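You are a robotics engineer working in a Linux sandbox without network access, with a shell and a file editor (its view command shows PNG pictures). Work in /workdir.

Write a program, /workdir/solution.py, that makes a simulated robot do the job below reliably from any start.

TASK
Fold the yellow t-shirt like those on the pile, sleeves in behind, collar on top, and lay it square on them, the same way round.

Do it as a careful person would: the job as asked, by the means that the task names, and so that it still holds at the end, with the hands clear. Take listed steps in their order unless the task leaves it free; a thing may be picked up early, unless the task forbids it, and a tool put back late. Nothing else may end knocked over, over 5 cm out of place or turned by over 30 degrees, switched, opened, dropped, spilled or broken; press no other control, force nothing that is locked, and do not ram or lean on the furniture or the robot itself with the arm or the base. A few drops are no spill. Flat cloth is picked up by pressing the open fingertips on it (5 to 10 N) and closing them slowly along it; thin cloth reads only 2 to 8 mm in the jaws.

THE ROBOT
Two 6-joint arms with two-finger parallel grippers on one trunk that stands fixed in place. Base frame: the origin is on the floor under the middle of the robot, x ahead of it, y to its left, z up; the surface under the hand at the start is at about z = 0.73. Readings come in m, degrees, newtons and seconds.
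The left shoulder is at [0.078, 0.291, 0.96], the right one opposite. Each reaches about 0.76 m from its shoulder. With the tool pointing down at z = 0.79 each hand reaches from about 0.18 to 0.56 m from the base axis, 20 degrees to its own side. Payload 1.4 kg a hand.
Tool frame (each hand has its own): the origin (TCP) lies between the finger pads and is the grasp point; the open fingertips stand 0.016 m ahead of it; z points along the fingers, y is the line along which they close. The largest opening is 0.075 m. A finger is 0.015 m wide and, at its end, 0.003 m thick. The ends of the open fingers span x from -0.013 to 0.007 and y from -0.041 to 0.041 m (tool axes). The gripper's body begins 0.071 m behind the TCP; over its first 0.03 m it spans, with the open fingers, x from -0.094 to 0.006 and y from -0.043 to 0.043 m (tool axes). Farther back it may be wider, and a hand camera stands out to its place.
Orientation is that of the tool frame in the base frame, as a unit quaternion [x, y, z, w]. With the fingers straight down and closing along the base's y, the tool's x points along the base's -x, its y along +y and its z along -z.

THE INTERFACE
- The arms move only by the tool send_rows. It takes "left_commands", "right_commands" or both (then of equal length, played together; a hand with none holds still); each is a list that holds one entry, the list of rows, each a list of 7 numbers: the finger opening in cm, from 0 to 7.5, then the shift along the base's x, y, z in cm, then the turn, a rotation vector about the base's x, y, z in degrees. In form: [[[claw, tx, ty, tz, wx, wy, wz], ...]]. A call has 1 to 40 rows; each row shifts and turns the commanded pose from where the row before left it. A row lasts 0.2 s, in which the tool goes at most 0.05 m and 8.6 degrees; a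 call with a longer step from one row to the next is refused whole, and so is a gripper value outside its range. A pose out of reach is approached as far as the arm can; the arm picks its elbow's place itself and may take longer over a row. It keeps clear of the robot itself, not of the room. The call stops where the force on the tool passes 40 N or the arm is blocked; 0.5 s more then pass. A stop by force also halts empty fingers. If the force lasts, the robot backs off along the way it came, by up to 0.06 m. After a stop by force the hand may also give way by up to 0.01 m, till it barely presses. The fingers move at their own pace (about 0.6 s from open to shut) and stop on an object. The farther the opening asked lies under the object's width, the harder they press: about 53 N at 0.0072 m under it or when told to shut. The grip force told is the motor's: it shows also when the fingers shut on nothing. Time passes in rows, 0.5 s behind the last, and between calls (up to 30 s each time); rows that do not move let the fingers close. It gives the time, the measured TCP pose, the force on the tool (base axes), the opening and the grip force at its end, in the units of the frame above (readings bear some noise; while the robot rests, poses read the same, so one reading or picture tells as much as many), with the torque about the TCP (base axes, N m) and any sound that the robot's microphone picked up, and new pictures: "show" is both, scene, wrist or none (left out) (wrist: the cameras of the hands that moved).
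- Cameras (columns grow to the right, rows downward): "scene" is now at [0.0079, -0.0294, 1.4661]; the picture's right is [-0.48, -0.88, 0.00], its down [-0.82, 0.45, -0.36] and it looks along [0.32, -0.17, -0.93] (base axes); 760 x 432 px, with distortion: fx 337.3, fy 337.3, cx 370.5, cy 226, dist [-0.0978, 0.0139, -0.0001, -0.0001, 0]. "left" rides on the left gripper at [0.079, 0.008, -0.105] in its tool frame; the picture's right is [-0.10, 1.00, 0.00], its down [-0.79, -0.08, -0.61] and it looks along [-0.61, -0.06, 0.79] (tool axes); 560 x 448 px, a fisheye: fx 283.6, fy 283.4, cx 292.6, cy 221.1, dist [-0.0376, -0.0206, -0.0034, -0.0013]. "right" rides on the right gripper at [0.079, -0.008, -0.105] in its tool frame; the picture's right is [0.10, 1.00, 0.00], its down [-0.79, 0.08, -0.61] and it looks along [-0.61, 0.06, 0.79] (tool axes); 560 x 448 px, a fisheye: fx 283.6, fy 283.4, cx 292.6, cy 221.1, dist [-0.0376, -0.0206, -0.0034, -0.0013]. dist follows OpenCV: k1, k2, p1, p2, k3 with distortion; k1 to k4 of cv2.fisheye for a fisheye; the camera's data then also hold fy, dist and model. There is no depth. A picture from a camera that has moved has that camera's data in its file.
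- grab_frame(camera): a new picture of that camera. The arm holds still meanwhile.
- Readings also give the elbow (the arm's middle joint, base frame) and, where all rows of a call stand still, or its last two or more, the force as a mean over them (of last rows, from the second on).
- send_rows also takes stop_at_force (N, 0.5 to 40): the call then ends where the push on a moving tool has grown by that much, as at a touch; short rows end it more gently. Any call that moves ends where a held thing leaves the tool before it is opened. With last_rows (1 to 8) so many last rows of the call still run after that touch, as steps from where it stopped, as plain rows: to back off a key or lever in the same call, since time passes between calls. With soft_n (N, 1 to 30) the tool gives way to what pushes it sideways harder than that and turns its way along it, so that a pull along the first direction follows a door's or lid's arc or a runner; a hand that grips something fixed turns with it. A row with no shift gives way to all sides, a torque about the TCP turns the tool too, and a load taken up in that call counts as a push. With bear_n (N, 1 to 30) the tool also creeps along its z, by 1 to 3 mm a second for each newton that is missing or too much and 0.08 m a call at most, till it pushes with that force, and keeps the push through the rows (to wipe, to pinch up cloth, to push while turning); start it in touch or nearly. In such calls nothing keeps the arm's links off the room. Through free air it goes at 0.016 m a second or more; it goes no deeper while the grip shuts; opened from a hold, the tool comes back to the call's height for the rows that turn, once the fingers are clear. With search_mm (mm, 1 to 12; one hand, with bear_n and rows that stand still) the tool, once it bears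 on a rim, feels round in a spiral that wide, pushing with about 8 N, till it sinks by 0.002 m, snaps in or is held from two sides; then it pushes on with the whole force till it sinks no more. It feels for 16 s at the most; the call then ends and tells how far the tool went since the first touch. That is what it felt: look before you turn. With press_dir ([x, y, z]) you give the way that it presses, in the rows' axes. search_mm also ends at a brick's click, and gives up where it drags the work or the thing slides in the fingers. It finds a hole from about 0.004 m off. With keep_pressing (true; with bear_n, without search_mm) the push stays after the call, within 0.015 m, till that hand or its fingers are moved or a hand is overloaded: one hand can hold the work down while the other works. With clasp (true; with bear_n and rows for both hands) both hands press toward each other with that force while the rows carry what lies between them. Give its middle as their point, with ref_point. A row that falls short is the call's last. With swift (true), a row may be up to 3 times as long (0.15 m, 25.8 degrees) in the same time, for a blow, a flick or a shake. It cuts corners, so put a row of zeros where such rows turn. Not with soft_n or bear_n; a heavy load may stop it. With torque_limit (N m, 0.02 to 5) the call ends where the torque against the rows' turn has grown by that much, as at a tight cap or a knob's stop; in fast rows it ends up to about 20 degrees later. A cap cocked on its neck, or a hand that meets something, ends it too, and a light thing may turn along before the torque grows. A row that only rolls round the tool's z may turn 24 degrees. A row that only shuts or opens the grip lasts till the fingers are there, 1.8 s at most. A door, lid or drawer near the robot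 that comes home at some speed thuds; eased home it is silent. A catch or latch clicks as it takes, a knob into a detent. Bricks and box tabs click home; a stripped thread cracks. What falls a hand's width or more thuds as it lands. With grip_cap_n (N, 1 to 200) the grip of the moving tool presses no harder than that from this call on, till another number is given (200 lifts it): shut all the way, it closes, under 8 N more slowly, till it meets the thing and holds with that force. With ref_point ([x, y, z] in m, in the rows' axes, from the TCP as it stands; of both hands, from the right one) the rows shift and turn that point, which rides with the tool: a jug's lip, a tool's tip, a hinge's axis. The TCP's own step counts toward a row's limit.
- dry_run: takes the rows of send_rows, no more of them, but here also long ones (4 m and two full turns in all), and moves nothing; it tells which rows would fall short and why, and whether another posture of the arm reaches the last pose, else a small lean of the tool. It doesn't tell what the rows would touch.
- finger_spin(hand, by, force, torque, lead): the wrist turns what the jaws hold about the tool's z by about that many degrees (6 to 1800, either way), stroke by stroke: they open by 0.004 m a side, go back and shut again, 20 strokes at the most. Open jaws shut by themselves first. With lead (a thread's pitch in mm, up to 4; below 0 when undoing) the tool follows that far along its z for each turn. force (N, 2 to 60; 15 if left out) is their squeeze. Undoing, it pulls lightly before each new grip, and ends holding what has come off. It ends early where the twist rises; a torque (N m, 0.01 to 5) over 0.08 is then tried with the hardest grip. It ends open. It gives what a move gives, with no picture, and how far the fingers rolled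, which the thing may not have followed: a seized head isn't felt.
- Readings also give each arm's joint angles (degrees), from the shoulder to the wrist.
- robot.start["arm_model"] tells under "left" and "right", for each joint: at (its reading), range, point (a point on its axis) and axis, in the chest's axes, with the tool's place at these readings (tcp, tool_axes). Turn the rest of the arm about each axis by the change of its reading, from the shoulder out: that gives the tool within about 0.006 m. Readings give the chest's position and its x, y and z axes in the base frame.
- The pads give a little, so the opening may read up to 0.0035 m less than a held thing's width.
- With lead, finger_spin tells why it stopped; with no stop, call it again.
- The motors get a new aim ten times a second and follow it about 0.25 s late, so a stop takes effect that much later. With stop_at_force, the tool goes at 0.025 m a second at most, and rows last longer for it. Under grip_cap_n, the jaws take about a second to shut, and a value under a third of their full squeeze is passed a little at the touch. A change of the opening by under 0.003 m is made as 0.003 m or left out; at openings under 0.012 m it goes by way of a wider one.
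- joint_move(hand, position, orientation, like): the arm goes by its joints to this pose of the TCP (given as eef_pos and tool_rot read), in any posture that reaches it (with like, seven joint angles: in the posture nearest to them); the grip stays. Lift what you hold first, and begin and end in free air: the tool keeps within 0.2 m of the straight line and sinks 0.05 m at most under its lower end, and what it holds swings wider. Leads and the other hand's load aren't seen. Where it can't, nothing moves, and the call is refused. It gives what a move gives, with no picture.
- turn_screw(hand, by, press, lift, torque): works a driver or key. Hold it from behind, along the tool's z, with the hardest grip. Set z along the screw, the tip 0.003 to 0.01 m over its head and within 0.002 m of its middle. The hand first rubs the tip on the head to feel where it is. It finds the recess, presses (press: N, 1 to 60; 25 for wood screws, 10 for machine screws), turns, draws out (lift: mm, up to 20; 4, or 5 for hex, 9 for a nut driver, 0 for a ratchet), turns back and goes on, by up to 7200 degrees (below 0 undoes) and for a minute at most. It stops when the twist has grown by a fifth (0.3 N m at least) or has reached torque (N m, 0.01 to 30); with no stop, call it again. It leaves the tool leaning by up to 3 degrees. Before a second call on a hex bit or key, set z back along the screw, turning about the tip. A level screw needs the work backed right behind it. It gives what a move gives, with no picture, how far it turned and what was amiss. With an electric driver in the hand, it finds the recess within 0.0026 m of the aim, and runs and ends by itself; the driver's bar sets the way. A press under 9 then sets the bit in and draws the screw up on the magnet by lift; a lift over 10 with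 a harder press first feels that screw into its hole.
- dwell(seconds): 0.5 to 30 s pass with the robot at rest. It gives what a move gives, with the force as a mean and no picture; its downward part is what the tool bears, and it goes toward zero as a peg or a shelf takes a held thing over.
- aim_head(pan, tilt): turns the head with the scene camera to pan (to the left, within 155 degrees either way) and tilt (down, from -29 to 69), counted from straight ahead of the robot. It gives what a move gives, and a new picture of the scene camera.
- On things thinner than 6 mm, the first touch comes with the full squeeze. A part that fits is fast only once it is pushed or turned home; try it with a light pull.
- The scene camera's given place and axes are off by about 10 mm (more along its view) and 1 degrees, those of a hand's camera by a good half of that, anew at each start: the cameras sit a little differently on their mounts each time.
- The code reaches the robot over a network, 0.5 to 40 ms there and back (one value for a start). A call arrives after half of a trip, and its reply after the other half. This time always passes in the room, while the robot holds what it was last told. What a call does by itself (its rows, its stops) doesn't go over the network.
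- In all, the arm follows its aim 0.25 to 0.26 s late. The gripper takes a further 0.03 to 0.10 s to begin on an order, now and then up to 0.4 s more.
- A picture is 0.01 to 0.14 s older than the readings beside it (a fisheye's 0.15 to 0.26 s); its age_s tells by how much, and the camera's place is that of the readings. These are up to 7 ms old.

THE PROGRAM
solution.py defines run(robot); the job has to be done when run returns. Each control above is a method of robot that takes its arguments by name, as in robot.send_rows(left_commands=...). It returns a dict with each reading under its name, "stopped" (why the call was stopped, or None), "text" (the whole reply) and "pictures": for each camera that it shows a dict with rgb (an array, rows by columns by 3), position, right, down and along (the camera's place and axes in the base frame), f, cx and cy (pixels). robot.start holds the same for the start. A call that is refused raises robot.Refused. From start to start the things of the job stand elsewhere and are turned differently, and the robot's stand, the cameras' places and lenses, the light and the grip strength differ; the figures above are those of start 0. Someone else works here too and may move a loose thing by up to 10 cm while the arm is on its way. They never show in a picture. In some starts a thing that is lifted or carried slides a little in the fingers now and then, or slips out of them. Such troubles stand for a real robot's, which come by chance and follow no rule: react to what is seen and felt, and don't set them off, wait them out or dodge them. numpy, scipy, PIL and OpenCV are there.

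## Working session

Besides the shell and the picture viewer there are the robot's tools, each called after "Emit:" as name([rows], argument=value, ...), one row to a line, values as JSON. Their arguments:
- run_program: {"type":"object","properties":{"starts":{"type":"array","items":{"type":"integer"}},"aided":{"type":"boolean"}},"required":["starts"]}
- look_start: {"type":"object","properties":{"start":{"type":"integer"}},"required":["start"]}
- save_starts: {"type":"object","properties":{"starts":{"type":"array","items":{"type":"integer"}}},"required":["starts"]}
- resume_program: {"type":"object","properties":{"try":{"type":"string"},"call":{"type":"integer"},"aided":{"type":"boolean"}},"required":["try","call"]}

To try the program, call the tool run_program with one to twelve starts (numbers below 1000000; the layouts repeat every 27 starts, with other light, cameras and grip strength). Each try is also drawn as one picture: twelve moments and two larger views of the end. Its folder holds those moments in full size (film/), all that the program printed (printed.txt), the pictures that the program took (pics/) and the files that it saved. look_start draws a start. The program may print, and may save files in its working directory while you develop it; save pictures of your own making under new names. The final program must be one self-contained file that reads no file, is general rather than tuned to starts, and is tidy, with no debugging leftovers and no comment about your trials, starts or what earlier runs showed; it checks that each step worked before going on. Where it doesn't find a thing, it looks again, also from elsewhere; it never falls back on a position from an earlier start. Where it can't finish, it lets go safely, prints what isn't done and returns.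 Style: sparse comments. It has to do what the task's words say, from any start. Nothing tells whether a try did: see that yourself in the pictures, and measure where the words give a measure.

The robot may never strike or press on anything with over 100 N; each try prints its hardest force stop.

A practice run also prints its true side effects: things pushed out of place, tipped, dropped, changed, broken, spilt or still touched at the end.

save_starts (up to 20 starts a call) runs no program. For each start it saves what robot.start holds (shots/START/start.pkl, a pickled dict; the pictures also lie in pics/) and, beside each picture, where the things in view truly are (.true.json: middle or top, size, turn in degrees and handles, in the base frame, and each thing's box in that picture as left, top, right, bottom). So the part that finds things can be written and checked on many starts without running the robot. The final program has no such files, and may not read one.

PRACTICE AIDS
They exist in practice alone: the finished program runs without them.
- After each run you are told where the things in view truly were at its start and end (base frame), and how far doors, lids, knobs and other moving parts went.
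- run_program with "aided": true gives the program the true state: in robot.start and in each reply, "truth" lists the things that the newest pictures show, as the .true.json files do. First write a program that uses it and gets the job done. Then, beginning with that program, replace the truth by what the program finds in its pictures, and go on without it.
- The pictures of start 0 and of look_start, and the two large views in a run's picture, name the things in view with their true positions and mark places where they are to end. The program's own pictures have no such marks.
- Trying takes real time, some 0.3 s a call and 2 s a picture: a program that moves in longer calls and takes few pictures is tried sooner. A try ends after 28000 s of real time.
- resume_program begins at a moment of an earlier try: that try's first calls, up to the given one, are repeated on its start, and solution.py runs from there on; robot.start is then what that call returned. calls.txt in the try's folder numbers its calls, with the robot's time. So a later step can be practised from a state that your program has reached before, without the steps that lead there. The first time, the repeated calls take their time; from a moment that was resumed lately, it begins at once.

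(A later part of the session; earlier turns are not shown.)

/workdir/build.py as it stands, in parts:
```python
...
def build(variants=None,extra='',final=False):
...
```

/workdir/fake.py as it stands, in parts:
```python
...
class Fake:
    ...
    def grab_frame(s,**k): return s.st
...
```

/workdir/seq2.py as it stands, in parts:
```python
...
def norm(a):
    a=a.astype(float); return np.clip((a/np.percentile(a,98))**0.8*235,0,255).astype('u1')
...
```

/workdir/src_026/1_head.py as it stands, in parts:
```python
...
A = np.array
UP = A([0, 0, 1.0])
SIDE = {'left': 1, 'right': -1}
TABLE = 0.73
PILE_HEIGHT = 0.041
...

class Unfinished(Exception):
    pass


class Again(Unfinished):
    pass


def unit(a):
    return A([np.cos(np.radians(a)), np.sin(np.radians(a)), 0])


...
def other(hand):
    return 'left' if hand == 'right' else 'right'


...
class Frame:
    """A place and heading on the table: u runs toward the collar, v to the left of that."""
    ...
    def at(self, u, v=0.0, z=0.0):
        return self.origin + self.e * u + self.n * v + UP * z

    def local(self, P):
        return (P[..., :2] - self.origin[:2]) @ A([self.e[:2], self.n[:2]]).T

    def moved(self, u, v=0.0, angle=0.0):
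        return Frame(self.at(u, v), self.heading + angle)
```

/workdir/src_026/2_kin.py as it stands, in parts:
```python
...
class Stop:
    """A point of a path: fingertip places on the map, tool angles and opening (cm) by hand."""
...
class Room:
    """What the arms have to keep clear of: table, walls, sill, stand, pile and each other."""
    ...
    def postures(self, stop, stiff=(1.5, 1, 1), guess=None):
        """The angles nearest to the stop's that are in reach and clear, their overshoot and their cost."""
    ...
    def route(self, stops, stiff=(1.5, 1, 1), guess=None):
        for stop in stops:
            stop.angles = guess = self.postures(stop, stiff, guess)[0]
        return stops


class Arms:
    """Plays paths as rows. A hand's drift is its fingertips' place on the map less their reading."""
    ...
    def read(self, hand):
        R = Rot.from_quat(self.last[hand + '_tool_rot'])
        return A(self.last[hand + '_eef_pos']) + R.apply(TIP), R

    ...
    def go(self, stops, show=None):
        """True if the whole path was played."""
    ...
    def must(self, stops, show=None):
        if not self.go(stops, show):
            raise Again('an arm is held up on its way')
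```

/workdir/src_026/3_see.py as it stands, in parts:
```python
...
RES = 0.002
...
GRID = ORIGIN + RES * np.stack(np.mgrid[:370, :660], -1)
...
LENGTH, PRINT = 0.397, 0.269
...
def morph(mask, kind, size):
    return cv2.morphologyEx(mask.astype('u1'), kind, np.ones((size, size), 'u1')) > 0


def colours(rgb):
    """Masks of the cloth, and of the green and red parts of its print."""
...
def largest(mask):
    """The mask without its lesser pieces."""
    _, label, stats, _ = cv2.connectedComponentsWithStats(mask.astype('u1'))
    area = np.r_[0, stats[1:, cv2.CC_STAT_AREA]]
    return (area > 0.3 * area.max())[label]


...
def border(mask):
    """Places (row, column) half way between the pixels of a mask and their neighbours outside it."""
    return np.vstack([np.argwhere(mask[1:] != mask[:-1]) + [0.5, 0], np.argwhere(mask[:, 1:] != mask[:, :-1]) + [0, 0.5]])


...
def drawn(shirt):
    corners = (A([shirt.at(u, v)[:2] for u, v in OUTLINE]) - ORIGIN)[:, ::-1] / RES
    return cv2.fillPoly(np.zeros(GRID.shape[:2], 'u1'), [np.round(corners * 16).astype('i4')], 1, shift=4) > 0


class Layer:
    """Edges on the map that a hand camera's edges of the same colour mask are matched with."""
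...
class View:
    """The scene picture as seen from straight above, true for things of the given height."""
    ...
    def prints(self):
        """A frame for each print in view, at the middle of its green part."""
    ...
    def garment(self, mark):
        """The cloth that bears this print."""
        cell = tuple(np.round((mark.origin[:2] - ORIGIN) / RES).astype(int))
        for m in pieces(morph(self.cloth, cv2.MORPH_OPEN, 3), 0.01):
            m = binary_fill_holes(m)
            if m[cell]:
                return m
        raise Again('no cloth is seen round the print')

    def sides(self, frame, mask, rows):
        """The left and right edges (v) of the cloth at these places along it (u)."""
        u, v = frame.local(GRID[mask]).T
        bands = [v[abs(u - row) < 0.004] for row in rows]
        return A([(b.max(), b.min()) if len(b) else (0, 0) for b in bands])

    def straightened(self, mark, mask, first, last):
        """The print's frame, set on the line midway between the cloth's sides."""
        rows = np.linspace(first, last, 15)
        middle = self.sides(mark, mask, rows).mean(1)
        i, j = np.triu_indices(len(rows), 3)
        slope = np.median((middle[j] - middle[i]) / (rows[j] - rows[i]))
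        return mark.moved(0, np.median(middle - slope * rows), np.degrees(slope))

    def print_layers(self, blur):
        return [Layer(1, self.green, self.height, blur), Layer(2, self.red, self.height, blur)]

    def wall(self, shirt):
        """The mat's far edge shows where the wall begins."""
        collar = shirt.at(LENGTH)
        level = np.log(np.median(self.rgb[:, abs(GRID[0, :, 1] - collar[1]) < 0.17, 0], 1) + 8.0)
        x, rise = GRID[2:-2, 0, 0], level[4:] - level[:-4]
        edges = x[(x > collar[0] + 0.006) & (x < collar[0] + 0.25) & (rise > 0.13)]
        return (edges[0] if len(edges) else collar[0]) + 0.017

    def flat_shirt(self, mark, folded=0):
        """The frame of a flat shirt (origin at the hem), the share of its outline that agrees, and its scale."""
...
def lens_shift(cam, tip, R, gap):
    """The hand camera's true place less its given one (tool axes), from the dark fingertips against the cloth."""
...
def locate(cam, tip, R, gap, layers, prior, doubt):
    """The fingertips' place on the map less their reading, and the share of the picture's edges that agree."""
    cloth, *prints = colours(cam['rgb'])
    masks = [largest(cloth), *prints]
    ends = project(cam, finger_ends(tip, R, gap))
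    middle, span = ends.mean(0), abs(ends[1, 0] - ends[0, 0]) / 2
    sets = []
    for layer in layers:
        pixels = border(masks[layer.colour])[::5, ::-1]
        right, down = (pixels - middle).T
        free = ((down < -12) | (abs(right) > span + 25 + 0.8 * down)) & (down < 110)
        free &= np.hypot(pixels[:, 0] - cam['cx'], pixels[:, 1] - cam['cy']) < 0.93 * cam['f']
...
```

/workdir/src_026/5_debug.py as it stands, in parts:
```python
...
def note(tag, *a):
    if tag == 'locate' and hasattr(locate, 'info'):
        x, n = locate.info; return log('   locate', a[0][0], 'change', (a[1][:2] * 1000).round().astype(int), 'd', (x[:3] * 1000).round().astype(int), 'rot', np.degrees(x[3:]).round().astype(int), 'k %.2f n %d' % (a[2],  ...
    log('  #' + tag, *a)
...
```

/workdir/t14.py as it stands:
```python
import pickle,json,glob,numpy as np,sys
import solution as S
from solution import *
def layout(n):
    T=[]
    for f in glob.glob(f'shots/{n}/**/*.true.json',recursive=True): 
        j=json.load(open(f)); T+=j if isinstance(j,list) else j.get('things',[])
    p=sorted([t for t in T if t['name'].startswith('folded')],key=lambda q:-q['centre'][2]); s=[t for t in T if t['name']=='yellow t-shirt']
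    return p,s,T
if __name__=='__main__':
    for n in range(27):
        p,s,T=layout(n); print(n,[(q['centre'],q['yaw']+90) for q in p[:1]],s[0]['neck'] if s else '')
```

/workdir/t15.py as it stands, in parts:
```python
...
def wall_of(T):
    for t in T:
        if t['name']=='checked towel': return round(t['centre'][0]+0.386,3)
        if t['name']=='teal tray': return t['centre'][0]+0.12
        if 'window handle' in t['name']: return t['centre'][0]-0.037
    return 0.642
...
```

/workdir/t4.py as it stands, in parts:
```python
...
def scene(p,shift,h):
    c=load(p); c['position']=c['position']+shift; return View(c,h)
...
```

View /workdir/v/a.png

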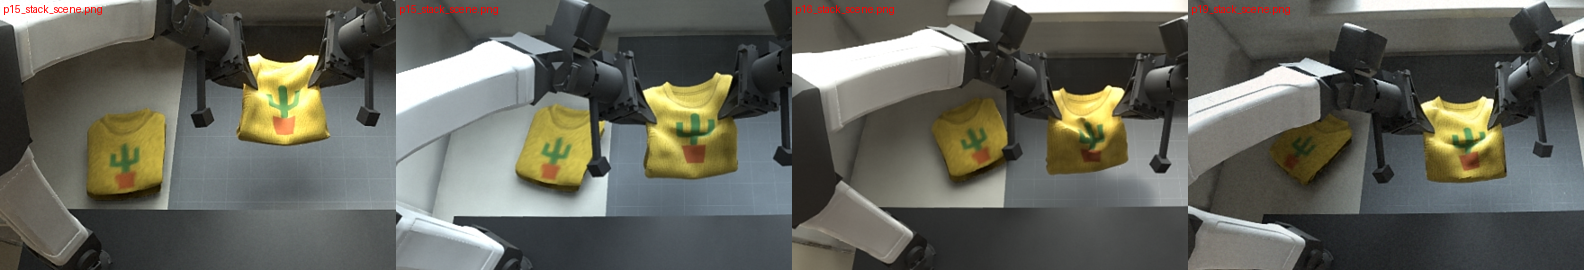

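```bash
cd /workdir && cat > mk.py <<'E'
import glob,re,numpy as np,cv2,solution as S
from PIL import Image
from scipy.ndimage import binary_fill_holes
rows=[]
for f in sorted(glob.glob('runs/02[5-7]_start*/p*_left.png')+glob.glob('runs/02[5-7]_start*/p*_right.png')):
    if not re.search('calibrate|fold_side|fold_half',f): continue
    rgb=np.array(Image.open(f).convert('RGB')); c=S.largest(S.colours(rgb)[0]); n=binary_fill_holes(S.morph(c,cv2.MORPH_CLOSE,9))
    rows.append((len(S.border(c))/max(1,len(S.border(n))),f))
rows.sort(reverse=True); print([(round(a,2),f[5:]) for a,f in rows[:14]], len(rows))
seen=set(); ims=[]
for a,f in rows:
    k=f.split('/')[1]
    if k in seen: continue
    seen.add(k); rgb=np.array(Image.open(f).convert('RGB')); c=S.largest(S.colours(rgb)[0]); n=binary_fill_holes(S.morph(c,cv2.MORPH_CLOSE,9))
    h=n&~c; print(f,np.median(rgb[h],0),np.median(rgb[c],0))
    o=rgb.copy(); b=S.border(c).astype(int); o[b[:,0],b[:,1]]=(255,0,0); b=S.border(n).astype(int); o[b[:,0],b[:,1]]=(0,0,255)
    ims.append(cv2.resize(o,(420,336)))
    if len(ims)==4: break
Image.fromarray(np.hstack(ims)).save('v/a.png')
E
python3 mk.py
```

```text
[(2.73, '027_start19/p04_fold_side_right.png'), (2.11, '026_start19/p04_fold_side_right.png'), (1.73, '027_start7/p13_fold_half_right.png'), (1.64, '027_start19/p12_fold_half_right.png'), (1.6, '026_start24/p03_calibrate_left.png'), (1.59, '027_start16/p10_fold_half_left.png'), (1.56, '027_start13/p11_fold_half_right.png'), (1.54, '027_start7/p12_fold_half_left.png'), (1.53, '027_start7/p07_fold_side_left.png'), (1.52, '026_start7/p07_fold_side_left.png'), (1.51, '027_start18/p11_fold_half_right.png'), (1.51, '027_start3/p11_fold_half_left.png'), (1.51, '027_start19/p09_fold_half_right.png'), (1.49, '027_start21/p11_fold_half_right.png')]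 336
runs/027_start19/p04_fold_side_right.png [115. 106.  70.] [135. 119.  61.]
runs/026_start19/p04_fold_side_right.png [104. 106.  72.] [134. 119.  62.]
runs/027_start7/p13_fold_half_right.png [134. 130.  88.] [95. 88. 45.]
runs/026_start24/p03_calibrate_left.png [38. 32. 18.] [170. 146.  61.]
```

View /workdir/v/a.png

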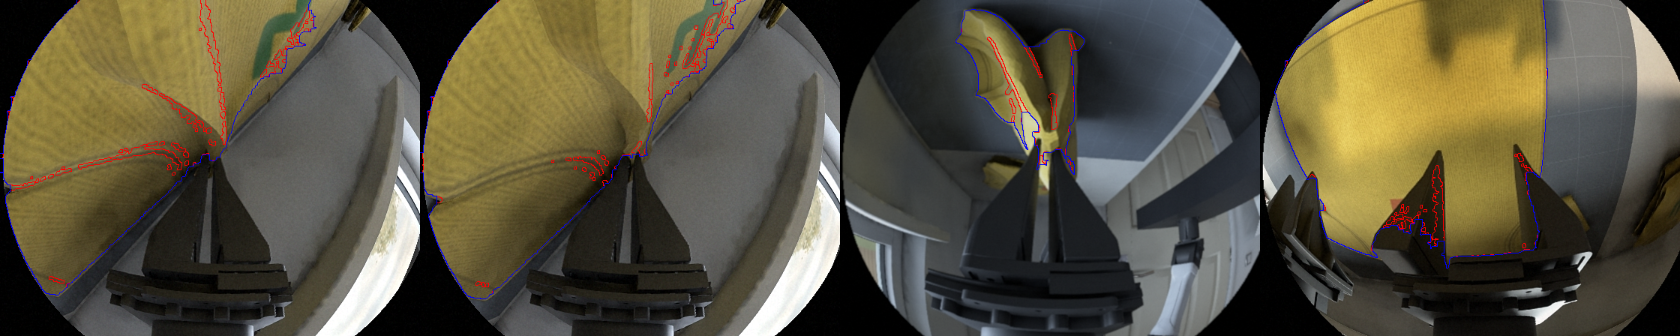

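```bash
cd /workdir && cp -r src src_027 && python3 - <<'E'
import re
p='src/3_see.py'; t=open(p).read()
t=t.replace("masks = [largest(cloth), *prints]","masks = [binary_fill_holes(morph(largest(cloth), cv2.MORPH_CLOSE, 7)), *prints]")
t=t.replace("raise Again('no cloth is seen round the print')","raise Unseen('no cloth is seen round the print')")
open(p,'w').write(t)
p='src/1_head.py'; t=open(p).read()
t=t.replace('''class Unfinished(Exception):
    pass


class Again(Unfinished):
    pass
''','''class Unfinished(Exception):
    """The job cannot go on."""


class Again(Unfinished):
    """A step has to begin anew."""


class Unseen(Again):
    """A thing has to be looked for from elsewhere."""
''')
t=t.replace('''        return Frame(self.at(u, v), self.heading + angle)
''','''        return Frame(self.at(u, v), self.heading + angle)

    def toward(self, goal, share):
        return Frame(self.origin + (goal.origin - self.origin) * share, self.heading + (goal.heading - self.heading) * share)

    def distance(self, frame):
        return np.linalg.norm(self.origin - frame.origin)
''')
open(p,'w').write(t)
E
cat > src/4_job.py <<'E'
# ---------------------------------------------------------------- the job

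LOOKOUTS = [(0, 69, 0.33), (14, 69, 0.42), (-10, 64, 0.42)]  # head pan, head tilt, hands' distance from the middle
UPRIGHT, CARRYING, PUSHING = (1.5, 1, 30), (4, 3, 0.5), (6, 1, 6)
OPENING = 4.0
ALL_LAYERS = 0.0055
PILE_HALF = A([0.1, 0.09])


class Job:
    crease = {'far': 0.076, 'near': 0.088}
    fold, grip, depth = 0.175, 0.108, 0.04
    ahead, height, level, behind = 0.11, 0.15, 0.12, 0.12
    inset, opening = 0.022, 6.8
    lay = ((0.015, 0.09), (0.012, 0.045), (0, 0.016))
    sweep = 2.0

    def __init__(self, robot):
        self.robot, self.arms = robot, Arms(robot)
        self.eye, self.lens = np.zeros(3), {h: np.zeros(3) for h in SIDE}
        self.room = self.scene = self.mark = self.home = None
        self.lookout, self.wary = 0, True

    # ---- looking

    def aim_head(self):
        pan, tilt, _ = LOOKOUTS[self.lookout]
        self.robot.aim_head(pan=pan, tilt=tilt)

    def look(self):
        """Parks the hands out of the way and takes a scene picture."""
        arms, wide = self.arms, LOOKOUTS[self.lookout][2]
        park = Stop({h: A([0.36, wide * s, 1.08]) for h, s in SIDE.items()}, dict.fromkeys(SIDE, (0, 50, 0)))
        if not arms.go([park], 'scene'):
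            arms.go([Stop({h: arms.tip(h) + [-0.02, 0.03 * s, 0.02] for h, s in SIDE.items()}), park])
            arms.last = self.robot.grab_frame(camera='scene')
        self.scene = arms.last['pictures']['scene']

    def view(self, height):
        return View(dict(self.scene, position=self.scene['position'] + self.eye), height)

    def survey(self):
        """Finds the shirt, the pile and the wall; the shirt's size sets the scene camera's distance right."""
        self.eye = np.zeros(3)
        view = self.view(0.003)
        fits = [(*view.flat_shirt(mark), mark) for mark in view.prints()]
        if len(fits) < 2 or max(f[1] for f in fits) < 0.6:
            raise Unseen('the flat shirt and the pile are not both seen')
        shirt, _, scale, self.mark = max(fits, key=lambda f: f[1])
        self.eye = (self.scene['position'] - shirt.at(PRINT)) * (1 / scale - 1)
        view = self.view(0.003)
        shirt = view.flat_shirt(self.find(view))[0]
        self.home = self.find_pile(~morph(drawn(shirt), cv2.MORPH_DILATE, 25))[0]
        self.room = Room(self.arms.drift, view.wall(shirt), self.home)

    def find(self, view):
        """The print of the shirt being folded."""
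        marks = view.prints()
        if self.room and marks:
            nearest = min(marks, key=self.room.pile.distance)
            if len(marks) > 1 or nearest.distance(self.room.pile) < 0.08:
                marks.remove(nearest)
        mark = min(marks, key=self.mark.distance, default=None)
        if mark is None or mark.distance(self.mark) > 0.3:
            raise Unseen("the shirt's print is not seen")
        self.mark = mark
        return mark

    def find_pile(self, where=True):
        """The pile's frame (origin in its middle), its print and its layers."""
        self.find(self.view(0.01))
        view = self.view(PILE_HEIGHT - 0.002)
        mark = max(view.prints(), key=self.mark.distance, default=self.mark)
        if mark.distance(self.mark) < 0.12:
            raise Unseen('the pile is not seen')
        mask = view.garment(mark) & where & (np.linalg.norm(mark.local(GRID), axis=2) < 0.16)
        frame = view.straightened(mark, mask, -0.035, 0.075)
        far = np.percentile(frame.local(GRID[mask])[:, 0], 99.7)
        return frame.moved(far - 0.085, 0.002), mark, view.print_layers(0.002) + [Layer(0, mask, view.height, 0.012)]

    def cloth(self, height):
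        """The places (u, v) that the shirt covers, seen from its print."""
        view = self.view(height)
        mark = self.find(view)
        return mark.local(GRID[view.garment(mark)]).T

    def picture(self, hand):
        cam = self.arms.last['pictures'].get(hand) or self.robot.grab_frame(camera=hand)['pictures'][hand]
        return cam, *self.arms.read(hand), self.arms.gap(hand)

    def correct(self, hands, layers, most=0.04):
        """Sets the hands' drift from their cameras, which also shows whether the cloth is still where it was seen."""
        for hand in hands:
            cam, tip, R, gap = self.picture(hand)
            cam = dict(cam, position=cam['position'] + R.apply(self.lens[hand]))
            drift, share = locate(cam, tip, R, gap, layers, self.arms.drift[hand], most / 3)
            note('locate', hand, drift - self.arms.drift[hand], share)  # DEBUG
            if share > 0.55 and np.linalg.norm(drift - self.arms.drift[hand]) < most:
                self.arms.drift[hand] = drift + (tip - self.arms.aim[hand][0]) * [0.6, 0.6, 0]
            elif self.wary:
                raise Again('the cloth is not where it was seen')

    @staticmethod
    def flat_layers(view, shirt, folded):
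        def open_side(P):
            return shirt.local(P)[:, 1] * folded < 0.02

        return [Layer(0, drawn(shirt), 0.004, 0.002, open_side)] + view.print_layers(0.003)

    def calibrate(self):
        """Holds the fingers over plain cloth, to see where they are for their cameras and on the map."""
        view = self.view(0.003)
        shirt = view.flat_shirt(self.find(view))[0]
        angles, todo = dict.fromkeys(SIDE, (shirt.heading, 0, 0)), list(SIDE)
        for u, v, z in ((0.08, 0.095, 0.06), (0.12, 0.09, 0.035)):
            self.arms.go(self.room.route([Stop({h: shirt.at(u, v * s, z) for h, s in SIDE.items()}, angles, 5.0)]), 'wrist')
            for hand in list(todo):
                shift = lens_shift(*self.picture(hand))
                if shift is not None:
                    self.lens[hand] = shift
                    todo.remove(hand)
            if not todo:
                break
        note('lens', self.lens)  # DEBUG
        self.correct(SIDE, self.flat_layers(view, shirt, 0), 0.06)

    # ---- gripping

    def holds(self, hand):
        """Thin cloth reads about 2 mm when squeezed hard, and more when it is not."""
        return 0.02 > self.arms.gap(hand) > (0.0013 if self.arms.last[hand + '_finger_force'] > 25 else 0.002)

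    def pinch(self, tips, angles, opening=OPENING, wanted=0.0):
        """Presses the open fingers on the cloth and closes them slowly along it."""
        todo = list(tips)
        for press in (8, 10.5, 13):
            touch = {h: tips[h] + UP * 0.004 for h in todo}
            path = [Stop(touch, angles, rows=2), Stop(touch, press=press, rows=2)]
            for i, claw in enumerate(np.arange(opening - 0.45, 1.2, -0.45)):
                path.append(Stop(touch, claw=claw, press=press + 0.3 * (i % 2 == 0)))
            self.arms.must(path + [Stop(touch, claw=0, press=press + 0.6)])
            todo = [h for h in todo if not self.holds(h) or self.arms.gap(h) < wanted and press < 13]
            if not todo:
                return
            touch = {h: touch[h] for h in todo}
            above = {h: p + UP * 0.012 for h, p in touch.items()}
            self.arms.must([Stop(touch, claw=opening, press=2, rows=3), Stop(above, rows=2)])
        raise Again('the fingers do not take the cloth')

    def lift(self, path, show=None):
        """Plays a path with cloth in both hands; where one has lost it, the other puts it back."""
        start = Stop({h: self.arms.tip(h) + UP * 0.01 for h in SIDE}, self.arms.angles(), step=0.02)
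        if not (self.arms.go(path, show) and all(self.holds(h) for h in SIDE)):
            self.arms.go([start])
            raise Again('the shirt slipped from the fingers')

    def let_go(self, way=0.0):
        """Opens the fingers, draws them back along themselves, then up and apart."""
        arms, angles = self.arms, self.arms.angles()
        tips = {h: arms.tip(h) + way for h in SIDE}
        opening = Stop({h: tips[h] + UP * 0.002 for h in SIDE}, claw={h: max(3.0, arms.claw[h]) for h in SIDE}, rows=3)
        drawn_out = {h: tips[h] - arms.aim[h][1].apply([0, 0, 0.035]) for h in SIDE}
        clear = {h: A([min(p[0], self.room.wall - 0.14), p[1] + 0.1 * SIDE[h], p[2] + 0.06]) for h, p in drawn_out.items()}
        easy = {h: a * [1, 1, 0.3] for h, a in angles.items()}
        arms.go([opening] + self.room.route([Stop(drawn_out, angles, rows=2), Stop(clear, easy)], guess=angles))

    # ---- the sides

    def span(self, shirt, side, near):
        """Where along a crease to grip, and how far back the hands must go to pass the sill on their way up."""
        x, slope = shirt.at(0, side * 0.08)[0], shirt.e[0]
        room = (self.room.wall - 0.112 - x) / slope
        far = np.clip(room, np.clip(room + 0.022, 0.3, 0.33), 0.35)
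        back = max(0, far - room)
        return {'near': np.clip((0.236 + self.arms.drift[near][0] - x) / slope + back, 0.028, 0.07), 'far': far}, back

    def first_side(self, shirt):
        """The side to begin with, and where that fold should leave the shirt for the other side's."""
        middle = shirt.at(0.19)
        side = 1 if middle[1] < 0 else -1
        y = side * max(side * middle[1] + 0.02, 0)
        if side > 0:
            y = max(middle[1] + 0.02, min(y, self.room.pile.origin[1] - 0.29))
        shift = abs(y - middle[1])
        slack = np.degrees((shift - 0.015) / 0.17)
        x = np.clip(middle[0], min(0.4, self.room.wall - 0.262), self.room.wall - 0.262)
        x = min(x, middle[0] + 0.25 * shift)
        return side, Frame((x, y), shirt.heading - np.clip(shirt.heading, -slack, slack)).moved(-0.19)

    def fold_side(self, folded):
        """Lifts the shirt along a crease till the side hangs free, and lays it down again over that side."""
        arms, room, view = self.arms, self.room, self.view(0.003)
        shirt = view.flat_shirt(self.find(view), folded)[0]
        side, goal = (-folded, shirt.moved(0, -folded * 0.008)) if folded else self.first_side(shirt)
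        near = 'left' if side > 0 else 'right'
        far = other(near)
        span, back = self.span(shirt, side, near)
        goal = goal.moved(-back if folded else -self.span(goal, side, near)[1])
        note('side', side, far, shirt.origin, shirt.heading, goal.origin, goal.heading, span, back)  # DEBUG
        yaw = dict.fromkeys(SIDE, 0.0)

        def crease(frame, v=0.0, z=0.0, taut=0.002, **options):
            tips = {far: frame.at(span['far'] + taut, side * (self.crease['far'] + v), z),
                    near: frame.at(span['near'] - taut, side * (self.crease['near'] + v), z)}
            angles = {far: (frame.heading + yaw[far], 32, 0), near: (frame.heading + yaw[near], -8, -side * 40)}
            return Stop(tips, angles, **options)

        both = room.postures(crease(goal, 0, 0.04, 0), {near: (2, 1, 1), far: (4, 1, 6)})[0]
        yaw = {h: both[h][0] - goal.heading for h in SIDE}
        stiff = {near: (8, 1, 1), far: (8, 1, 6)}
        stop = crease(shirt, taut=0)
        tips, upright = stop.tips, {h: (*a[:2], 0) for h, a in stop.angles.items()}
        hover = tips[far] + [-0.03, 0.02 * SIDE[far], 0.05]
        aside = hover + [0.01, 0.13 * SIDE[far], 0.04]
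        held = tips[near] + UP * 0.018
        layers = self.flat_layers(view, shirt, folded)

        # The hand at the hem grips first and leans away, to make room for the other arm.
        arms.must(room.route([Stop({near: tips[near] + UP * 0.03, far: aside}, upright, OPENING)], (3, 1, 3)), 'wrist')
        self.correct([near], layers[:1])
        angles = room.postures(Stop({near: tips[near]}, upright), (8, 1, 30))[0]
        arms.must([Stop({near: held}, angles)])
        self.pinch({near: tips[near]}, angles)
        angles = room.postures(Stop({near: held, far: tips[far]}, stop.angles), {**stiff, far: (8, 1, 30)})[0]
        arms.must([Stop({near: held}, {near: angles[near] * [1, 1, 0.5]}, rows=2),
                   Stop({near: held, far: (aside + hover) / 2}, angles),
                   *room.route([Stop({near: held, far: hover}, angles, step=0.03)], stiff)], 'wrist')
        self.correct([far], layers)
        arms.must([Stop({near: held, far: tips[far] + UP * 0.018}, angles)])
        self.pinch({far: tips[far]}, angles)

        top = 0.148 if folded else 0.158
        start, peak = crease(shirt.moved(-back)), crease(goal, -top, top)
        rise = [Stop({h: p + (peak.tips[h] - p) * [f ** 1.3, f ** 1.3, f] for h, p in start.tips.items()},
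                     peak.angles, step=0.025, rows=3 if f < 0.3 else 1) for f in (0.16, 0.45, 0.7, 1)]
        arc = ((0.012 - top, top - 0.004), (0.035 - top, top - 0.022), (-0.075, 0.085), (-0.035, 0.045), (-0.008, 0.022),
               (0, 0.015))
        fall = [crease(goal, v, z, step=0.017) for v, z in arc]
        room.route(rise + fall, stiff, arms.angles())
        self.lift(rise)
        arms.go(fall)
        self.let_go(goal.n * side * 0.008)
        self.look()
        return side

    def side_is_under(self, side):
        u, v = self.cloth(0.006)
        note('beyond', np.sum((v * side > 0.125) & (v * side < 0.2)) * RES ** 2 * 1e4)  # DEBUG
        return np.sum((v * side > 0.125) & (v * side < 0.2)) * RES ** 2 < 0.004

    # ---- the lower half

    def fold_half(self):
        """Lifts the middle of the strip and lays the chest over the lower half."""
        arms, room, view = self.arms, self.room, self.view(0.008)
        mark = self.find(view)
        mask = view.garment(mark)
        strip = view.straightened(mark, mask, -0.22, 0.07).moved(self.fold - PRINT)
        note('strip', strip.origin, strip.heading, view.sides(strip, mask, [-0.16, -0.09, 0, 0.09, 0.16]))  # DEBUG
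        edges = dict(zip(SIDE, np.median(view.sides(strip, mask, [-0.015, 0, 0.015]), 0)))

        def stop(u, z, apart=0.0, step=0.02, **options):
            tips = {h: strip.at(u, edges[h] + s * (apart - self.inset), z) for h, s in SIDE.items()}
            return Stop(tips, {h: (strip.heading - 90 * s, 28, 0) for h, s in SIDE.items()}, step=step, **options)

        tips, angles = stop(0, 0).tips, room.postures(stop(0, 0), UPRIGHT)[0]
        approach = room.route([stop(0, 0.1, 0.07, 0.04, claw=self.opening)], guess=angles)
        arms.must(approach + [Stop(stop(0, 0.035).tips, angles)], 'wrist')
        self.correct(SIDE, view.print_layers(0.003) + [Layer(0, mask, view.height, 0.004)])
        self.pinch(tips, angles, self.opening, ALL_LAYERS)

        x, top = [p[0] for p in tips.values()], self.height
        ahead = min(self.ahead, room.wall - 0.11 - max(x))
        behind = min(self.behind, min(x) - max(d[0] for d in arms.drift.values()) - 0.225)
        bend = max(ahead - self.level, 0.08 - behind)
        rise = [stop(0, 0.03, rows=3), stop(0.3 * ahead, 0.65 * top), stop(0.7 * ahead, 0.93 * top), stop(ahead, top)]
        fall = [stop(u, z, step=0.018) for u, z in ((bend, top - 0.003), ((bend - behind) / 2, 0.57 * top), (-behind, 0.02))]
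        note('half', ahead, bend, behind)  # DEBUG
        room.route(rise + fall, guess=angles)
        self.lift(rise)
        arms.go(fall)
        self.let_go(-strip.e * 0.008)
        self.look()

    def half_is_under(self, _):
        u, v = self.cloth(0.015)
        note('length', np.ptp(u[abs(v) < 0.07]))  # DEBUG
        return np.ptp(u[abs(v) < 0.07]) < 0.27

    # ---- the pile

    @staticmethod
    def carrying(frame, u, z, half, tilt, lean=35, **options):
        tips = {h: frame.at(u, s * half, z) for h, s in SIDE.items()}
        return Stop(tips, {h: (frame.heading, tilt[h], -s * lean) for h, s in SIDE.items()}, **options)

    def effort(self, pile):
        """How awkward it is for both hands to stand over a pile here, and the tilts that they need for it."""
        room, level = Room(self.arms.drift, self.room.wall, pile), dict.fromkeys(SIDE, 12)
        high, low = (room.postures(self.carrying(pile, u, PILE_HEIGHT + z, 0.055, level), (3, 1.2, 0.7))
                     for u, z in ((0.015, 0.09), (0.005, 0.016)))
        return max(high[2], low[2]), {h: a[1] for h, a in low[0].items()}

    def reachable_place(self, pile):
        """The nearest place for the pile where the right hand reaches over it, short of the folded shirt."""
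        packet = self.cloth(0.015)[1].max()
        corners = PILE_HALF * [[1, -1], [-1, -1]]
        places = []
        for d in (0, *np.arange(0.025, 0.21, 0.015)):
            place = pile.moved(-0.31 * d, -0.95 * d, -np.clip(pile.heading, 0, min(12, 240 * d)))
            if d and min(self.mark.local(place.at(*c))[1] for c in corners) < packet + 0.04:
                break
            places.append((self.effort(place)[0], d, place))
            if places[-1][0] < (450 if d else 560):
                break
        note('effort', A([p[:2] for p in places]).T)  # DEBUG
        return min(places)[2]

    def push_pile(self, goal, layers=None):
        """Slides the pile by its foot, with both fingertips of the left hand."""
        arms, room, pile = self.arms, self.room, self.room.pile
        du, dv = pile.local(goal.origin)
        side = -np.sign(dv)
        u = np.clip((side * PILE_HALF[1] * du + 0.0053 * np.radians(goal.heading - pile.heading)) / dv, -0.035, 0.035)

        def stop(frame, gap, z, **options):
            return Stop({'left': frame.at(u, side * (PILE_HALF[1] + gap), z)},
                        {'left': (frame.heading + 90 * side, -12, 0)}, 7.5, **options)

        arms.must(room.route([stop(pile, 0.045, 0.15), stop(pile, 0.04, 0.06)], PUSHING), layers and 'wrist')
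        if layers:
            self.correct(['left'], layers)
        low = 0.01 - np.clip(arms.read('left')[0][2] - arms.aim['left'][0][2], -0.012, 0.008)
        path = room.route([stop(pile, 0.03, low, step=0.02), stop(pile, 0, low, step=0.012)], PUSHING)
        for share in (0.5, 1):
            room.pile = pile.toward(goal, share)
            path += room.route([stop(room.pile, 0, low, step=0.012)], PUSHING)
        arms.go(path)
        arms.go(room.route([stop(goal, 0.025, 0.02, step=0.02), stop(goal, 0.04, 0.15)], PUSHING))
        self.look()

    def bring_pile(self):
        for again in (False, True):
            self.room.pile, _, layers = self.find_pile()
            if not again and not self.pushed:
                self.home = self.room.pile
            if again and self.effort(self.room.pile)[0] < 900:
                return
            place = self.reachable_place(self.room.pile)
            note('pile', self.room.pile.origin, self.room.pile.heading, place.origin, place.heading)  # DEBUG
            if place.distance(self.room.pile) < 0.01:
                return
            self.pushed = True
            self.push_pile(place, layers)

    def gather(self, edges, heading, tilt, layers):
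        """One finger comes down inside each side edge; the other sweeps in along the mat, under all layers."""
        arms, wide, extra = self.arms, self.depth + 0.016, dict.fromkeys(SIDE, 0)

        def stop(hands, gap, press=0.0, z=0.0, out=0.0, **options):
            tips, angles = {}, {}
            for h in hands:
                lean = np.interp(gap, [0.015, wide], [30, 12]) + extra[h]
                across, up, _ = unit(lean) * gap / 2
                tips[h] = edges[h] - unit(heading + 90) * SIDE[h] * (self.depth - out - across) + UP * (0.003 + z + up)
                angles[h] = heading, tilt[h], -lean * SIDE[h]
            return Stop(tips, angles, 100 * gap if gap > 0.01 else 0, press, **options)

        arms.must(self.room.route([stop(SIDE, wide, z=0.12, out=0.05)]) + [stop(SIDE, wide, z=0.045, out=0.01)], 'wrist')
        self.correct(SIDE, layers)
        todo, press = list(SIDE), self.sweep
        for left in (3, 2, 1, 0):
            path = [stop(todo, wide, z=0.03), stop(todo, wide, rows=3), stop(todo, wide, press, rows=2)]
            path += [stop(todo, gap, press) for gap in np.linspace(wide, 0.016, 11)[1:]] + [stop(todo, 0.01, press)]
            if arms.go(path):
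                todo = [h for h in todo if not (self.holds(h) and (arms.gap(h) > ALL_LAYERS or not left))]
                if not todo:
                    return
                press += 1.5
                extra.update({h: extra[h] + 2 for h in todo})
            else:
                press -= 2
                extra.update({h: extra[h] - 3 for h in todo})
            arms.go([stop(todo, wide, z=0.012, rows=4), stop(todo, wide, z=0.045)])
        raise Again('the fingers do not take the folded shirt')

    def take_packet(self, tilt):
        """Lifts the folded shirt by both sides; gives the frame between the grips, half their distance and the tilts."""
        view, low = self.view(0.02), self.view(0.012)
        mark = self.find(view)
        mask = low.garment(mark)
        packet = low.straightened(mark, mask, -0.045, 0.06)
        u, v = packet.local(GRID[mask]).T
        packet = packet.moved((u[abs(v) < 0.06].min() + u.max()) / 2 - 0.1 + self.grip)
        note('packet', packet.origin, packet.heading, low.sides(packet, mask, [-0.055, -0.03, 0, 0.03, 0.06]), np.ptp(u))  # DEBUG
        left, right = np.median(low.sides(packet, mask, [-0.01, 0, 0.01]), 0)
        packet, half = packet.moved(0, (left + right) / 2), (left - right) / 2
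        over = self.carrying(packet, 0, 0.05, half, tilt, 12)
        tilt = {h: a[1] for h, a in self.room.postures(over, (30, 1, 30))[0].items()}
        self.gather({h: packet.at(0, s * half) for h, s in SIDE.items()}, packet.heading, tilt,
                    view.print_layers(0.003) + [Layer(0, mask, low.height, 0.006)])
        half, back = half - self.depth + 0.004, min(-0.03, self.room.wall - 0.17 - packet.origin[0])
        rise = [self.carrying(packet, back * 0.3, 0.04, half, tilt, 32, rows=3),
                self.carrying(packet, back * 0.7, 0.1, half, tilt, step=0.025),
                self.carrying(packet, back, 0.17, half, tilt, step=0.025)]
        self.lift(self.room.route(rise, CARRYING), 'scene')
        return packet, back, half, tilt

    def stack(self):
        """Sees where the hands are over the pile, then carries the folded shirt there and lays it down."""
        arms, room = self.arms, self.room
        room.pile, mark, layers = self.find_pile()
        pile, on_mat, tilt = room.pile, dict(arms.drift), self.effort(room.pile)[1]
        above = [self.carrying(pile, u, PILE_HEIGHT + z, half, tilt, claw=1.5)
                 for u, z, half in ((-0.03, 0.15, 0.07), (0, 0.06, 0.052))]
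        arms.go(room.route(above, CARRYING), 'wrist')
        self.correct(SIDE, layers)
        on_pile = dict(arms.drift)
        arms.go(above[:1])
        arms.drift.update(on_mat)

        packet, back, half, tilt = self.take_packet(tilt)
        self.scene = arms.last['pictures']['scene']
        now = min(self.view(PILE_HEIGHT - 0.002).prints(), key=mark.distance, default=mark)
        note('pile print', now.distance(mark), now.heading - mark.heading)  # DEBUG
        if 0.015 < now.distance(mark) < 0.12:
            arms.go(room.route([self.carrying(packet, 0, 0.016, half, tilt, step=0.02)], CARRYING))
            raise Again('the pile has been moved')

        path, middle = [], self.grip - 0.103
        for share in (0.33, 0.66, 1):
            frame = packet.moved(back).toward(pile.moved(middle + min(0, room.wall - 0.17 - pile.origin[0])), share)
            path.append(self.carrying(frame, 0, 0.17, half, tilt, step=0.025))
            path[-1].tips = {h: p + (1 - share) * (on_pile[h] - arms.drift[h]) for h, p in path[-1].tips.items()}
        arms.drift.update(on_pile)
        path += [self.carrying(pile, middle + u, PILE_HEIGHT + z, half, tilt, step=0.015) for u, z in self.lay]
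        room.route(path, CARRYING, arms.angles())
        for _ in range(2):
            if arms.go(path):
                break
            path = path[-2:]
        tips, angles = {h: arms.tip(h) for h in SIDE}, arms.angles()

        def apart(v, z, **options):
            return Stop({h: tips[h] + pile.n * s * v + UP * z for h, s in SIDE.items()}, angles, **options)

        away = room.route([apart(0.045, 0.005, rows=3), apart(0.06, 0.06), apart(0.06, 0.13)], guess=angles)
        arms.go([apart(0.012, 0, claw=3.0, rows=3)] + away)
        room.pile_height = 2 * PILE_HEIGHT
        self.look()

    def misfit(self):
        """How far the print on top lies from its place in the middle of the pile."""
        pile = self.room.pile
        top = min(self.view(PILE_HEIGHT + 0.025).prints(), key=pile.distance, default=None)
        if top is None:
            raise Unseen('no print is seen on the pile')
        note('top', pile.local(top.origin), top.heading - pile.heading)  # DEBUG
        return top

    def return_pile(self):
        pile = self.room.pile
        if self.pushed and abs(pile.local(self.home.origin)[1]) > 0.028:
            self.push_pile(self.home)

    # ---- the whole

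    def attempt(self, step, *args, check=None):
        """Where a step fails or finds things otherwise than seen, it lets go, looks again and begins anew."""
        for left in (3, 2, 1, 0):
            self.wary = left > 1
            try:
                result = step(*args)
                if check and not self.attempt(check, result):
                    raise Again('a fold did not take')
                return result
            except Again as why:
                note('AGAIN', why)  # DEBUG
                if not left:
                    raise Unfinished(why)
                if isinstance(why, Unseen):
                    self.lookout = (self.lookout + 1) % len(LOOKOUTS)
                    self.aim_head()
                self.retreat()

    def retreat(self):
        if self.room and min(self.arms.tip(h)[2] for h in SIDE) < TABLE + 0.15:
            self.let_go()
        self.look()

    def work(self):
        self.pushed = False
        self.aim_head()
        self.look()
        self.attempt(self.survey)
        self.attempt(self.calibrate)
        side = self.attempt(self.fold_side, 0, check=self.side_is_under)
        self.attempt(self.fold_side, side, check=self.side_is_under)
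        self.attempt(self.fold_half, check=self.half_is_under)
        self.attempt(self.bring_pile)
        self.attempt(self.stack)
        self.attempt(self.misfit)
        self.return_pile()


def run(robot):
    job = Job(robot)
    try:
        job.work()
    except (Unfinished, robot.Refused) as why:
        print('Not done: the shirt is not folded on the pile;', why)
        job.retreat()
E
cat > b.py <<'E'
from build import build
build()
E
python3 b.py && python3 fake.py 14 3 2>&1 | cut -c1-200 | tail -50
```

```text
14
cpu 5.2
  #top [-0.036,-0.015] 5.667
  #lens l[0.0,0.0,0.0] r[0.0,0.0,0.0]
  #side 1 right [0.208,-0.052,0.73] 1.179 [0.21,0.0,0.73] 0.000 n0.030 f0.350 0
  #beyond 0.000
  #side -1 left [0.228,0.028,0.73] -2.540 [0.228,0.02,0.73] -2.540 n0.028 f0.350 0
  #beyond 0.000
  #strip [0.412,0.011,0.73] -2.795 [[0.077,-0.083],[0.083,-0.085],[0.089,-0.087],[0.09,-0.091],[0.093,-0.097]]
  #half 0.110 -0.010 0.120
  #length 0.218
  #effort [[107.773],[0.0]]
  #pile [0.408,0.392,0.73] -26.736 [0.408,0.392,0.73] -26.736
  #packet [0.338,0.013,0.73] -1.091 [[0.094,-0.09],[0.091,-0.093],[0.095,-0.095],[0.098,-0.098],[0.098,-0.098]] 0.214
  #pile print 0.000 0.000
  #top [-0.036,-0.015] 5.667
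3
cpu 4.7
  #top [-0.041,-0.011] 4.210
  #lens l[0.0,0.0,0.0] r[0.0,0.0,0.0]
  #side 1 right [0.195,-0.061,0.73] 2.127 [0.185,0.0,0.73] 0.000 n0.044 f0.333 0
  #beyond 0.000
  #side -1 left [0.212,0.025,0.73] -1.152 [0.197,0.017,0.73] -1.152 n0.041 f0.330 0.015
  #beyond 0.000
  #strip [0.4,0.01,0.73] -0.525 [[0.081,-0.083],[0.086,-0.087],[0.092,-0.092],[0.093,-0.095],[0.094,-0.092]]
  #half 0.110 -0.010 0.120
  #length 0.215
  #effort [[50.828],[0.0]]
  #pile [0.369,0.35,0.73] 4.529 [0.369,0.35,0.73] 4.529
  #packet [0.322,0.01,0.73] 1.055 [[0.093,-0.093],[0.091,-0.091],[0.096,-0.094],[0.098,-0.098],[0.101,-0.097]] 0.217
  #pile print 0.000 0.000
  #top [-0.041,-0.011] 4.210
```

```bash
cd /workdir && python3 - <<'E'
p='src/4_job.py'; t=open(p).read()
def rep(a,b):
    global t
    assert t.count(a)==1,(a,t.count(a)); t=t.replace(a,b)
rep('''        self.home = self.find_pile(~morph(drawn(shirt), cv2.MORPH_DILATE, 25))[0]
        self.room = Room(self.arms.drift, view.wall(shirt), self.home)
''','''        pile = self.find_pile(~morph(drawn(shirt), cv2.MORPH_DILATE, 25))[0]
        self.room = Room(self.arms.drift, view.wall(shirt), pile)
''')
rep('''            if places[-1][0] < (450 if d else 560):''','''            if places[-1][0] < (450 if d else 900 if self.home else 560):''')
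rep('''            self.correct(['left'], layers)
''','''            self.correct(['left'], layers)
        self.home = self.home or pile
''')
rep('''        for again in (False, True):
            self.room.pile, _, layers = self.find_pile()
            if not again and not self.pushed:
                self.home = self.room.pile
            if again and self.effort(self.room.pile)[0] < 900:
                return
            place = self.reachable_place(self.room.pile)
            note('pile', self.room.pile.origin, self.room.pile.heading, place.origin, place.heading)  # DEBUG
            if place.distance(self.room.pile) < 0.01:
                return
            self.pushed = True
            self.push_pile(place, layers)
''','''        """Gives the pile's print and layers, once it lies within both hands' reach."""
        for left in (2, 1, 0):
            self.room.pile, mark, layers = self.find_pile()
            place = self.reachable_place(self.room.pile)
            note('pile', self.room.pile.origin, self.room.pile.heading, place.origin, place.heading)  # DEBUG
            if place.distance(self.room.pile) < 0.01 or not left:
                return mark, layers
            self.push_pile(place, layers)
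''')
rep('''        room.pile, mark, layers = self.find_pile()
        pile, on_mat''','''        mark, layers = self.bring_pile()
        pile, on_mat''')
rep('''        pile = self.room.pile
        if self.pushed and abs(pile.local(self.home.origin)[1]) > 0.028:''','''        if self.home and abs(self.room.pile.local(self.home.origin)[1]) > 0.028:''')
rep("        self.pushed = False\n","")
rep("        self.attempt(self.bring_pile)\n","")
open(p,'w').write(t)
E
python3 b.py && python3 fake.py 14 2>&1 | cut -c1-200 | tail -5; cat > t17.py <<'E'
from t15 import *
class J(Job):
    def __init__(s,w): s.arms=type('a',(),{'drift':{h:np.array([0.008,0,0]) for h in SIDE}}); s.room=Room(s.arms.drift,w,Frame((0,0),0)); s.home=None; s.mark=Frame((0.4,0),0)
    def cloth(s,h): return np.array([[0],[0.09]])
S.note=lambda *a:None
def f(n):
    p,s,T=layout(n); P=Frame(p[0]['centre'],p[0]['yaw']+90); j=J(wall_of(T)); j.mark=Frame((0.4,min(0,P.origin[1]-0.29)),0); q=j.reachable_place(P)
    return '%2d (%.3f %.3f) %d e%d -> d %.3f turn %d e%d tilt %s'%(n,*P.origin[:2],P.heading,j.effort(P)[0],q.distance(P),q.heading-P.heading,j.effort(q)[0],[round(v) for v in j.effort(q)[1].values()])
print(*Pool(2).map(f,range(27)),sep='\n')
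E
python3 t17.py
```

```text
  #effort [[107.773],[0.0]]
  #pile [0.408,0.392,0.73] -26.736 [0.408,0.392,0.73] -26.736
  #packet [0.338,0.013,0.73] -1.091 [[0.094,-0.09],[0.091,-0.093],[0.095,-0.095],[0.098,-0.098],[0.098,-0.098]] 0.214
  #pile print 0.000 0.000
  #top [-0.036,-0.015] 5.667
 0 (0.483 0.358) 16 e984 -> d 0.040 turn -9 e328 tilt [18, 24]
 1 (0.499 0.364) -27 e2179 -> d 0.025 turn 0 e293 tilt [10, 13]
 2 (0.348 0.448) 7 e520 -> d 0.000 turn 0 e520 tilt [12, 29]
 3 (0.376 0.347) 5 e47 -> d 0.000 turn 0 e47 tilt [12, 15]
 4 (0.351 0.290) 8 e0 -> d 0.000 turn 0 e0 tilt [12, 12]
 5 (0.356 0.284) -13 e0 -> d 0.000 turn 0 e0 tilt [12, 12]
 6 (0.408 0.450) 6 e11682 -> d 0.025 turn -6 e435 tilt [12, 26]
 7 (0.512 0.317) -14 e192 -> d 0.000 turn 0 e192 tilt [23, 16]
 8 (0.388 0.383) 23 e568 -> d 0.025 turn -6 e245 tilt [12, 23]
 9 (0.529 0.250) 16 e607 -> d 0.025 turn -6 e346 tilt [15, 25]
10 (0.394 0.407) -6 e157 -> d 0.000 turn 0 e157 tilt [12, 17]
11 (0.422 0.313) 15 e154 -> d 0.000 turn 0 e154 tilt [12, 20]
12 (0.414 0.509) -20 e127960 -> d 0.070 turn 0 e312 tilt [13, 14]
13 (0.394 0.434) -31 e232 -> d 0.000 turn 0 e232 tilt [10, 13]
14 (0.381 0.391) -25 e50 -> d 0.000 turn 0 e50 tilt [12, 12]
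15 (0.364 0.475) 2 e13883 -> d 0.040 turn -2 e254 tilt [12, 20]
16 (0.321 0.321) 8 e0 -> d 0.000 turn 0 e0 tilt [12, 12]
17 (0.493 0.470) -10 e145116 -> d 0.085 turn 0 e273 tilt [12, 20]
18 (0.346 0.380) 16 e178 -> d 0.000 turn 0 e178 tilt [12, 20]
19 (0.468 0.353) 6 e365 -> d 0.000 turn 0 e365 tilt [14, 25]
20 (0.316 0.335) 11 e10 -> d 0.000 turn 0 e10 tilt [11, 12]
21 (0.376 0.265) 27 e72 -> d 0.000 turn 0 e72 tilt [12, 17]
22 (0.511 0.274) 32 e1147 -> d 0.025 turn -6 e709 tilt [12, 38]
23 (0.396 0.335) -2 e23 -> d 0.000 turn 0 e23 tilt [12, 13]
24 (0.551 0.469) 2 e341473 -> d 0.145 turn -2 e350 tilt [18, 25]
25 (0.331 0.464) -12 e326 -> d 0.000 turn 0 e326 tilt [12, 11]
26 (0.273 0.429) 7 e302 -> d 0.000 turn 0 e302 tilt [1, 8]
```

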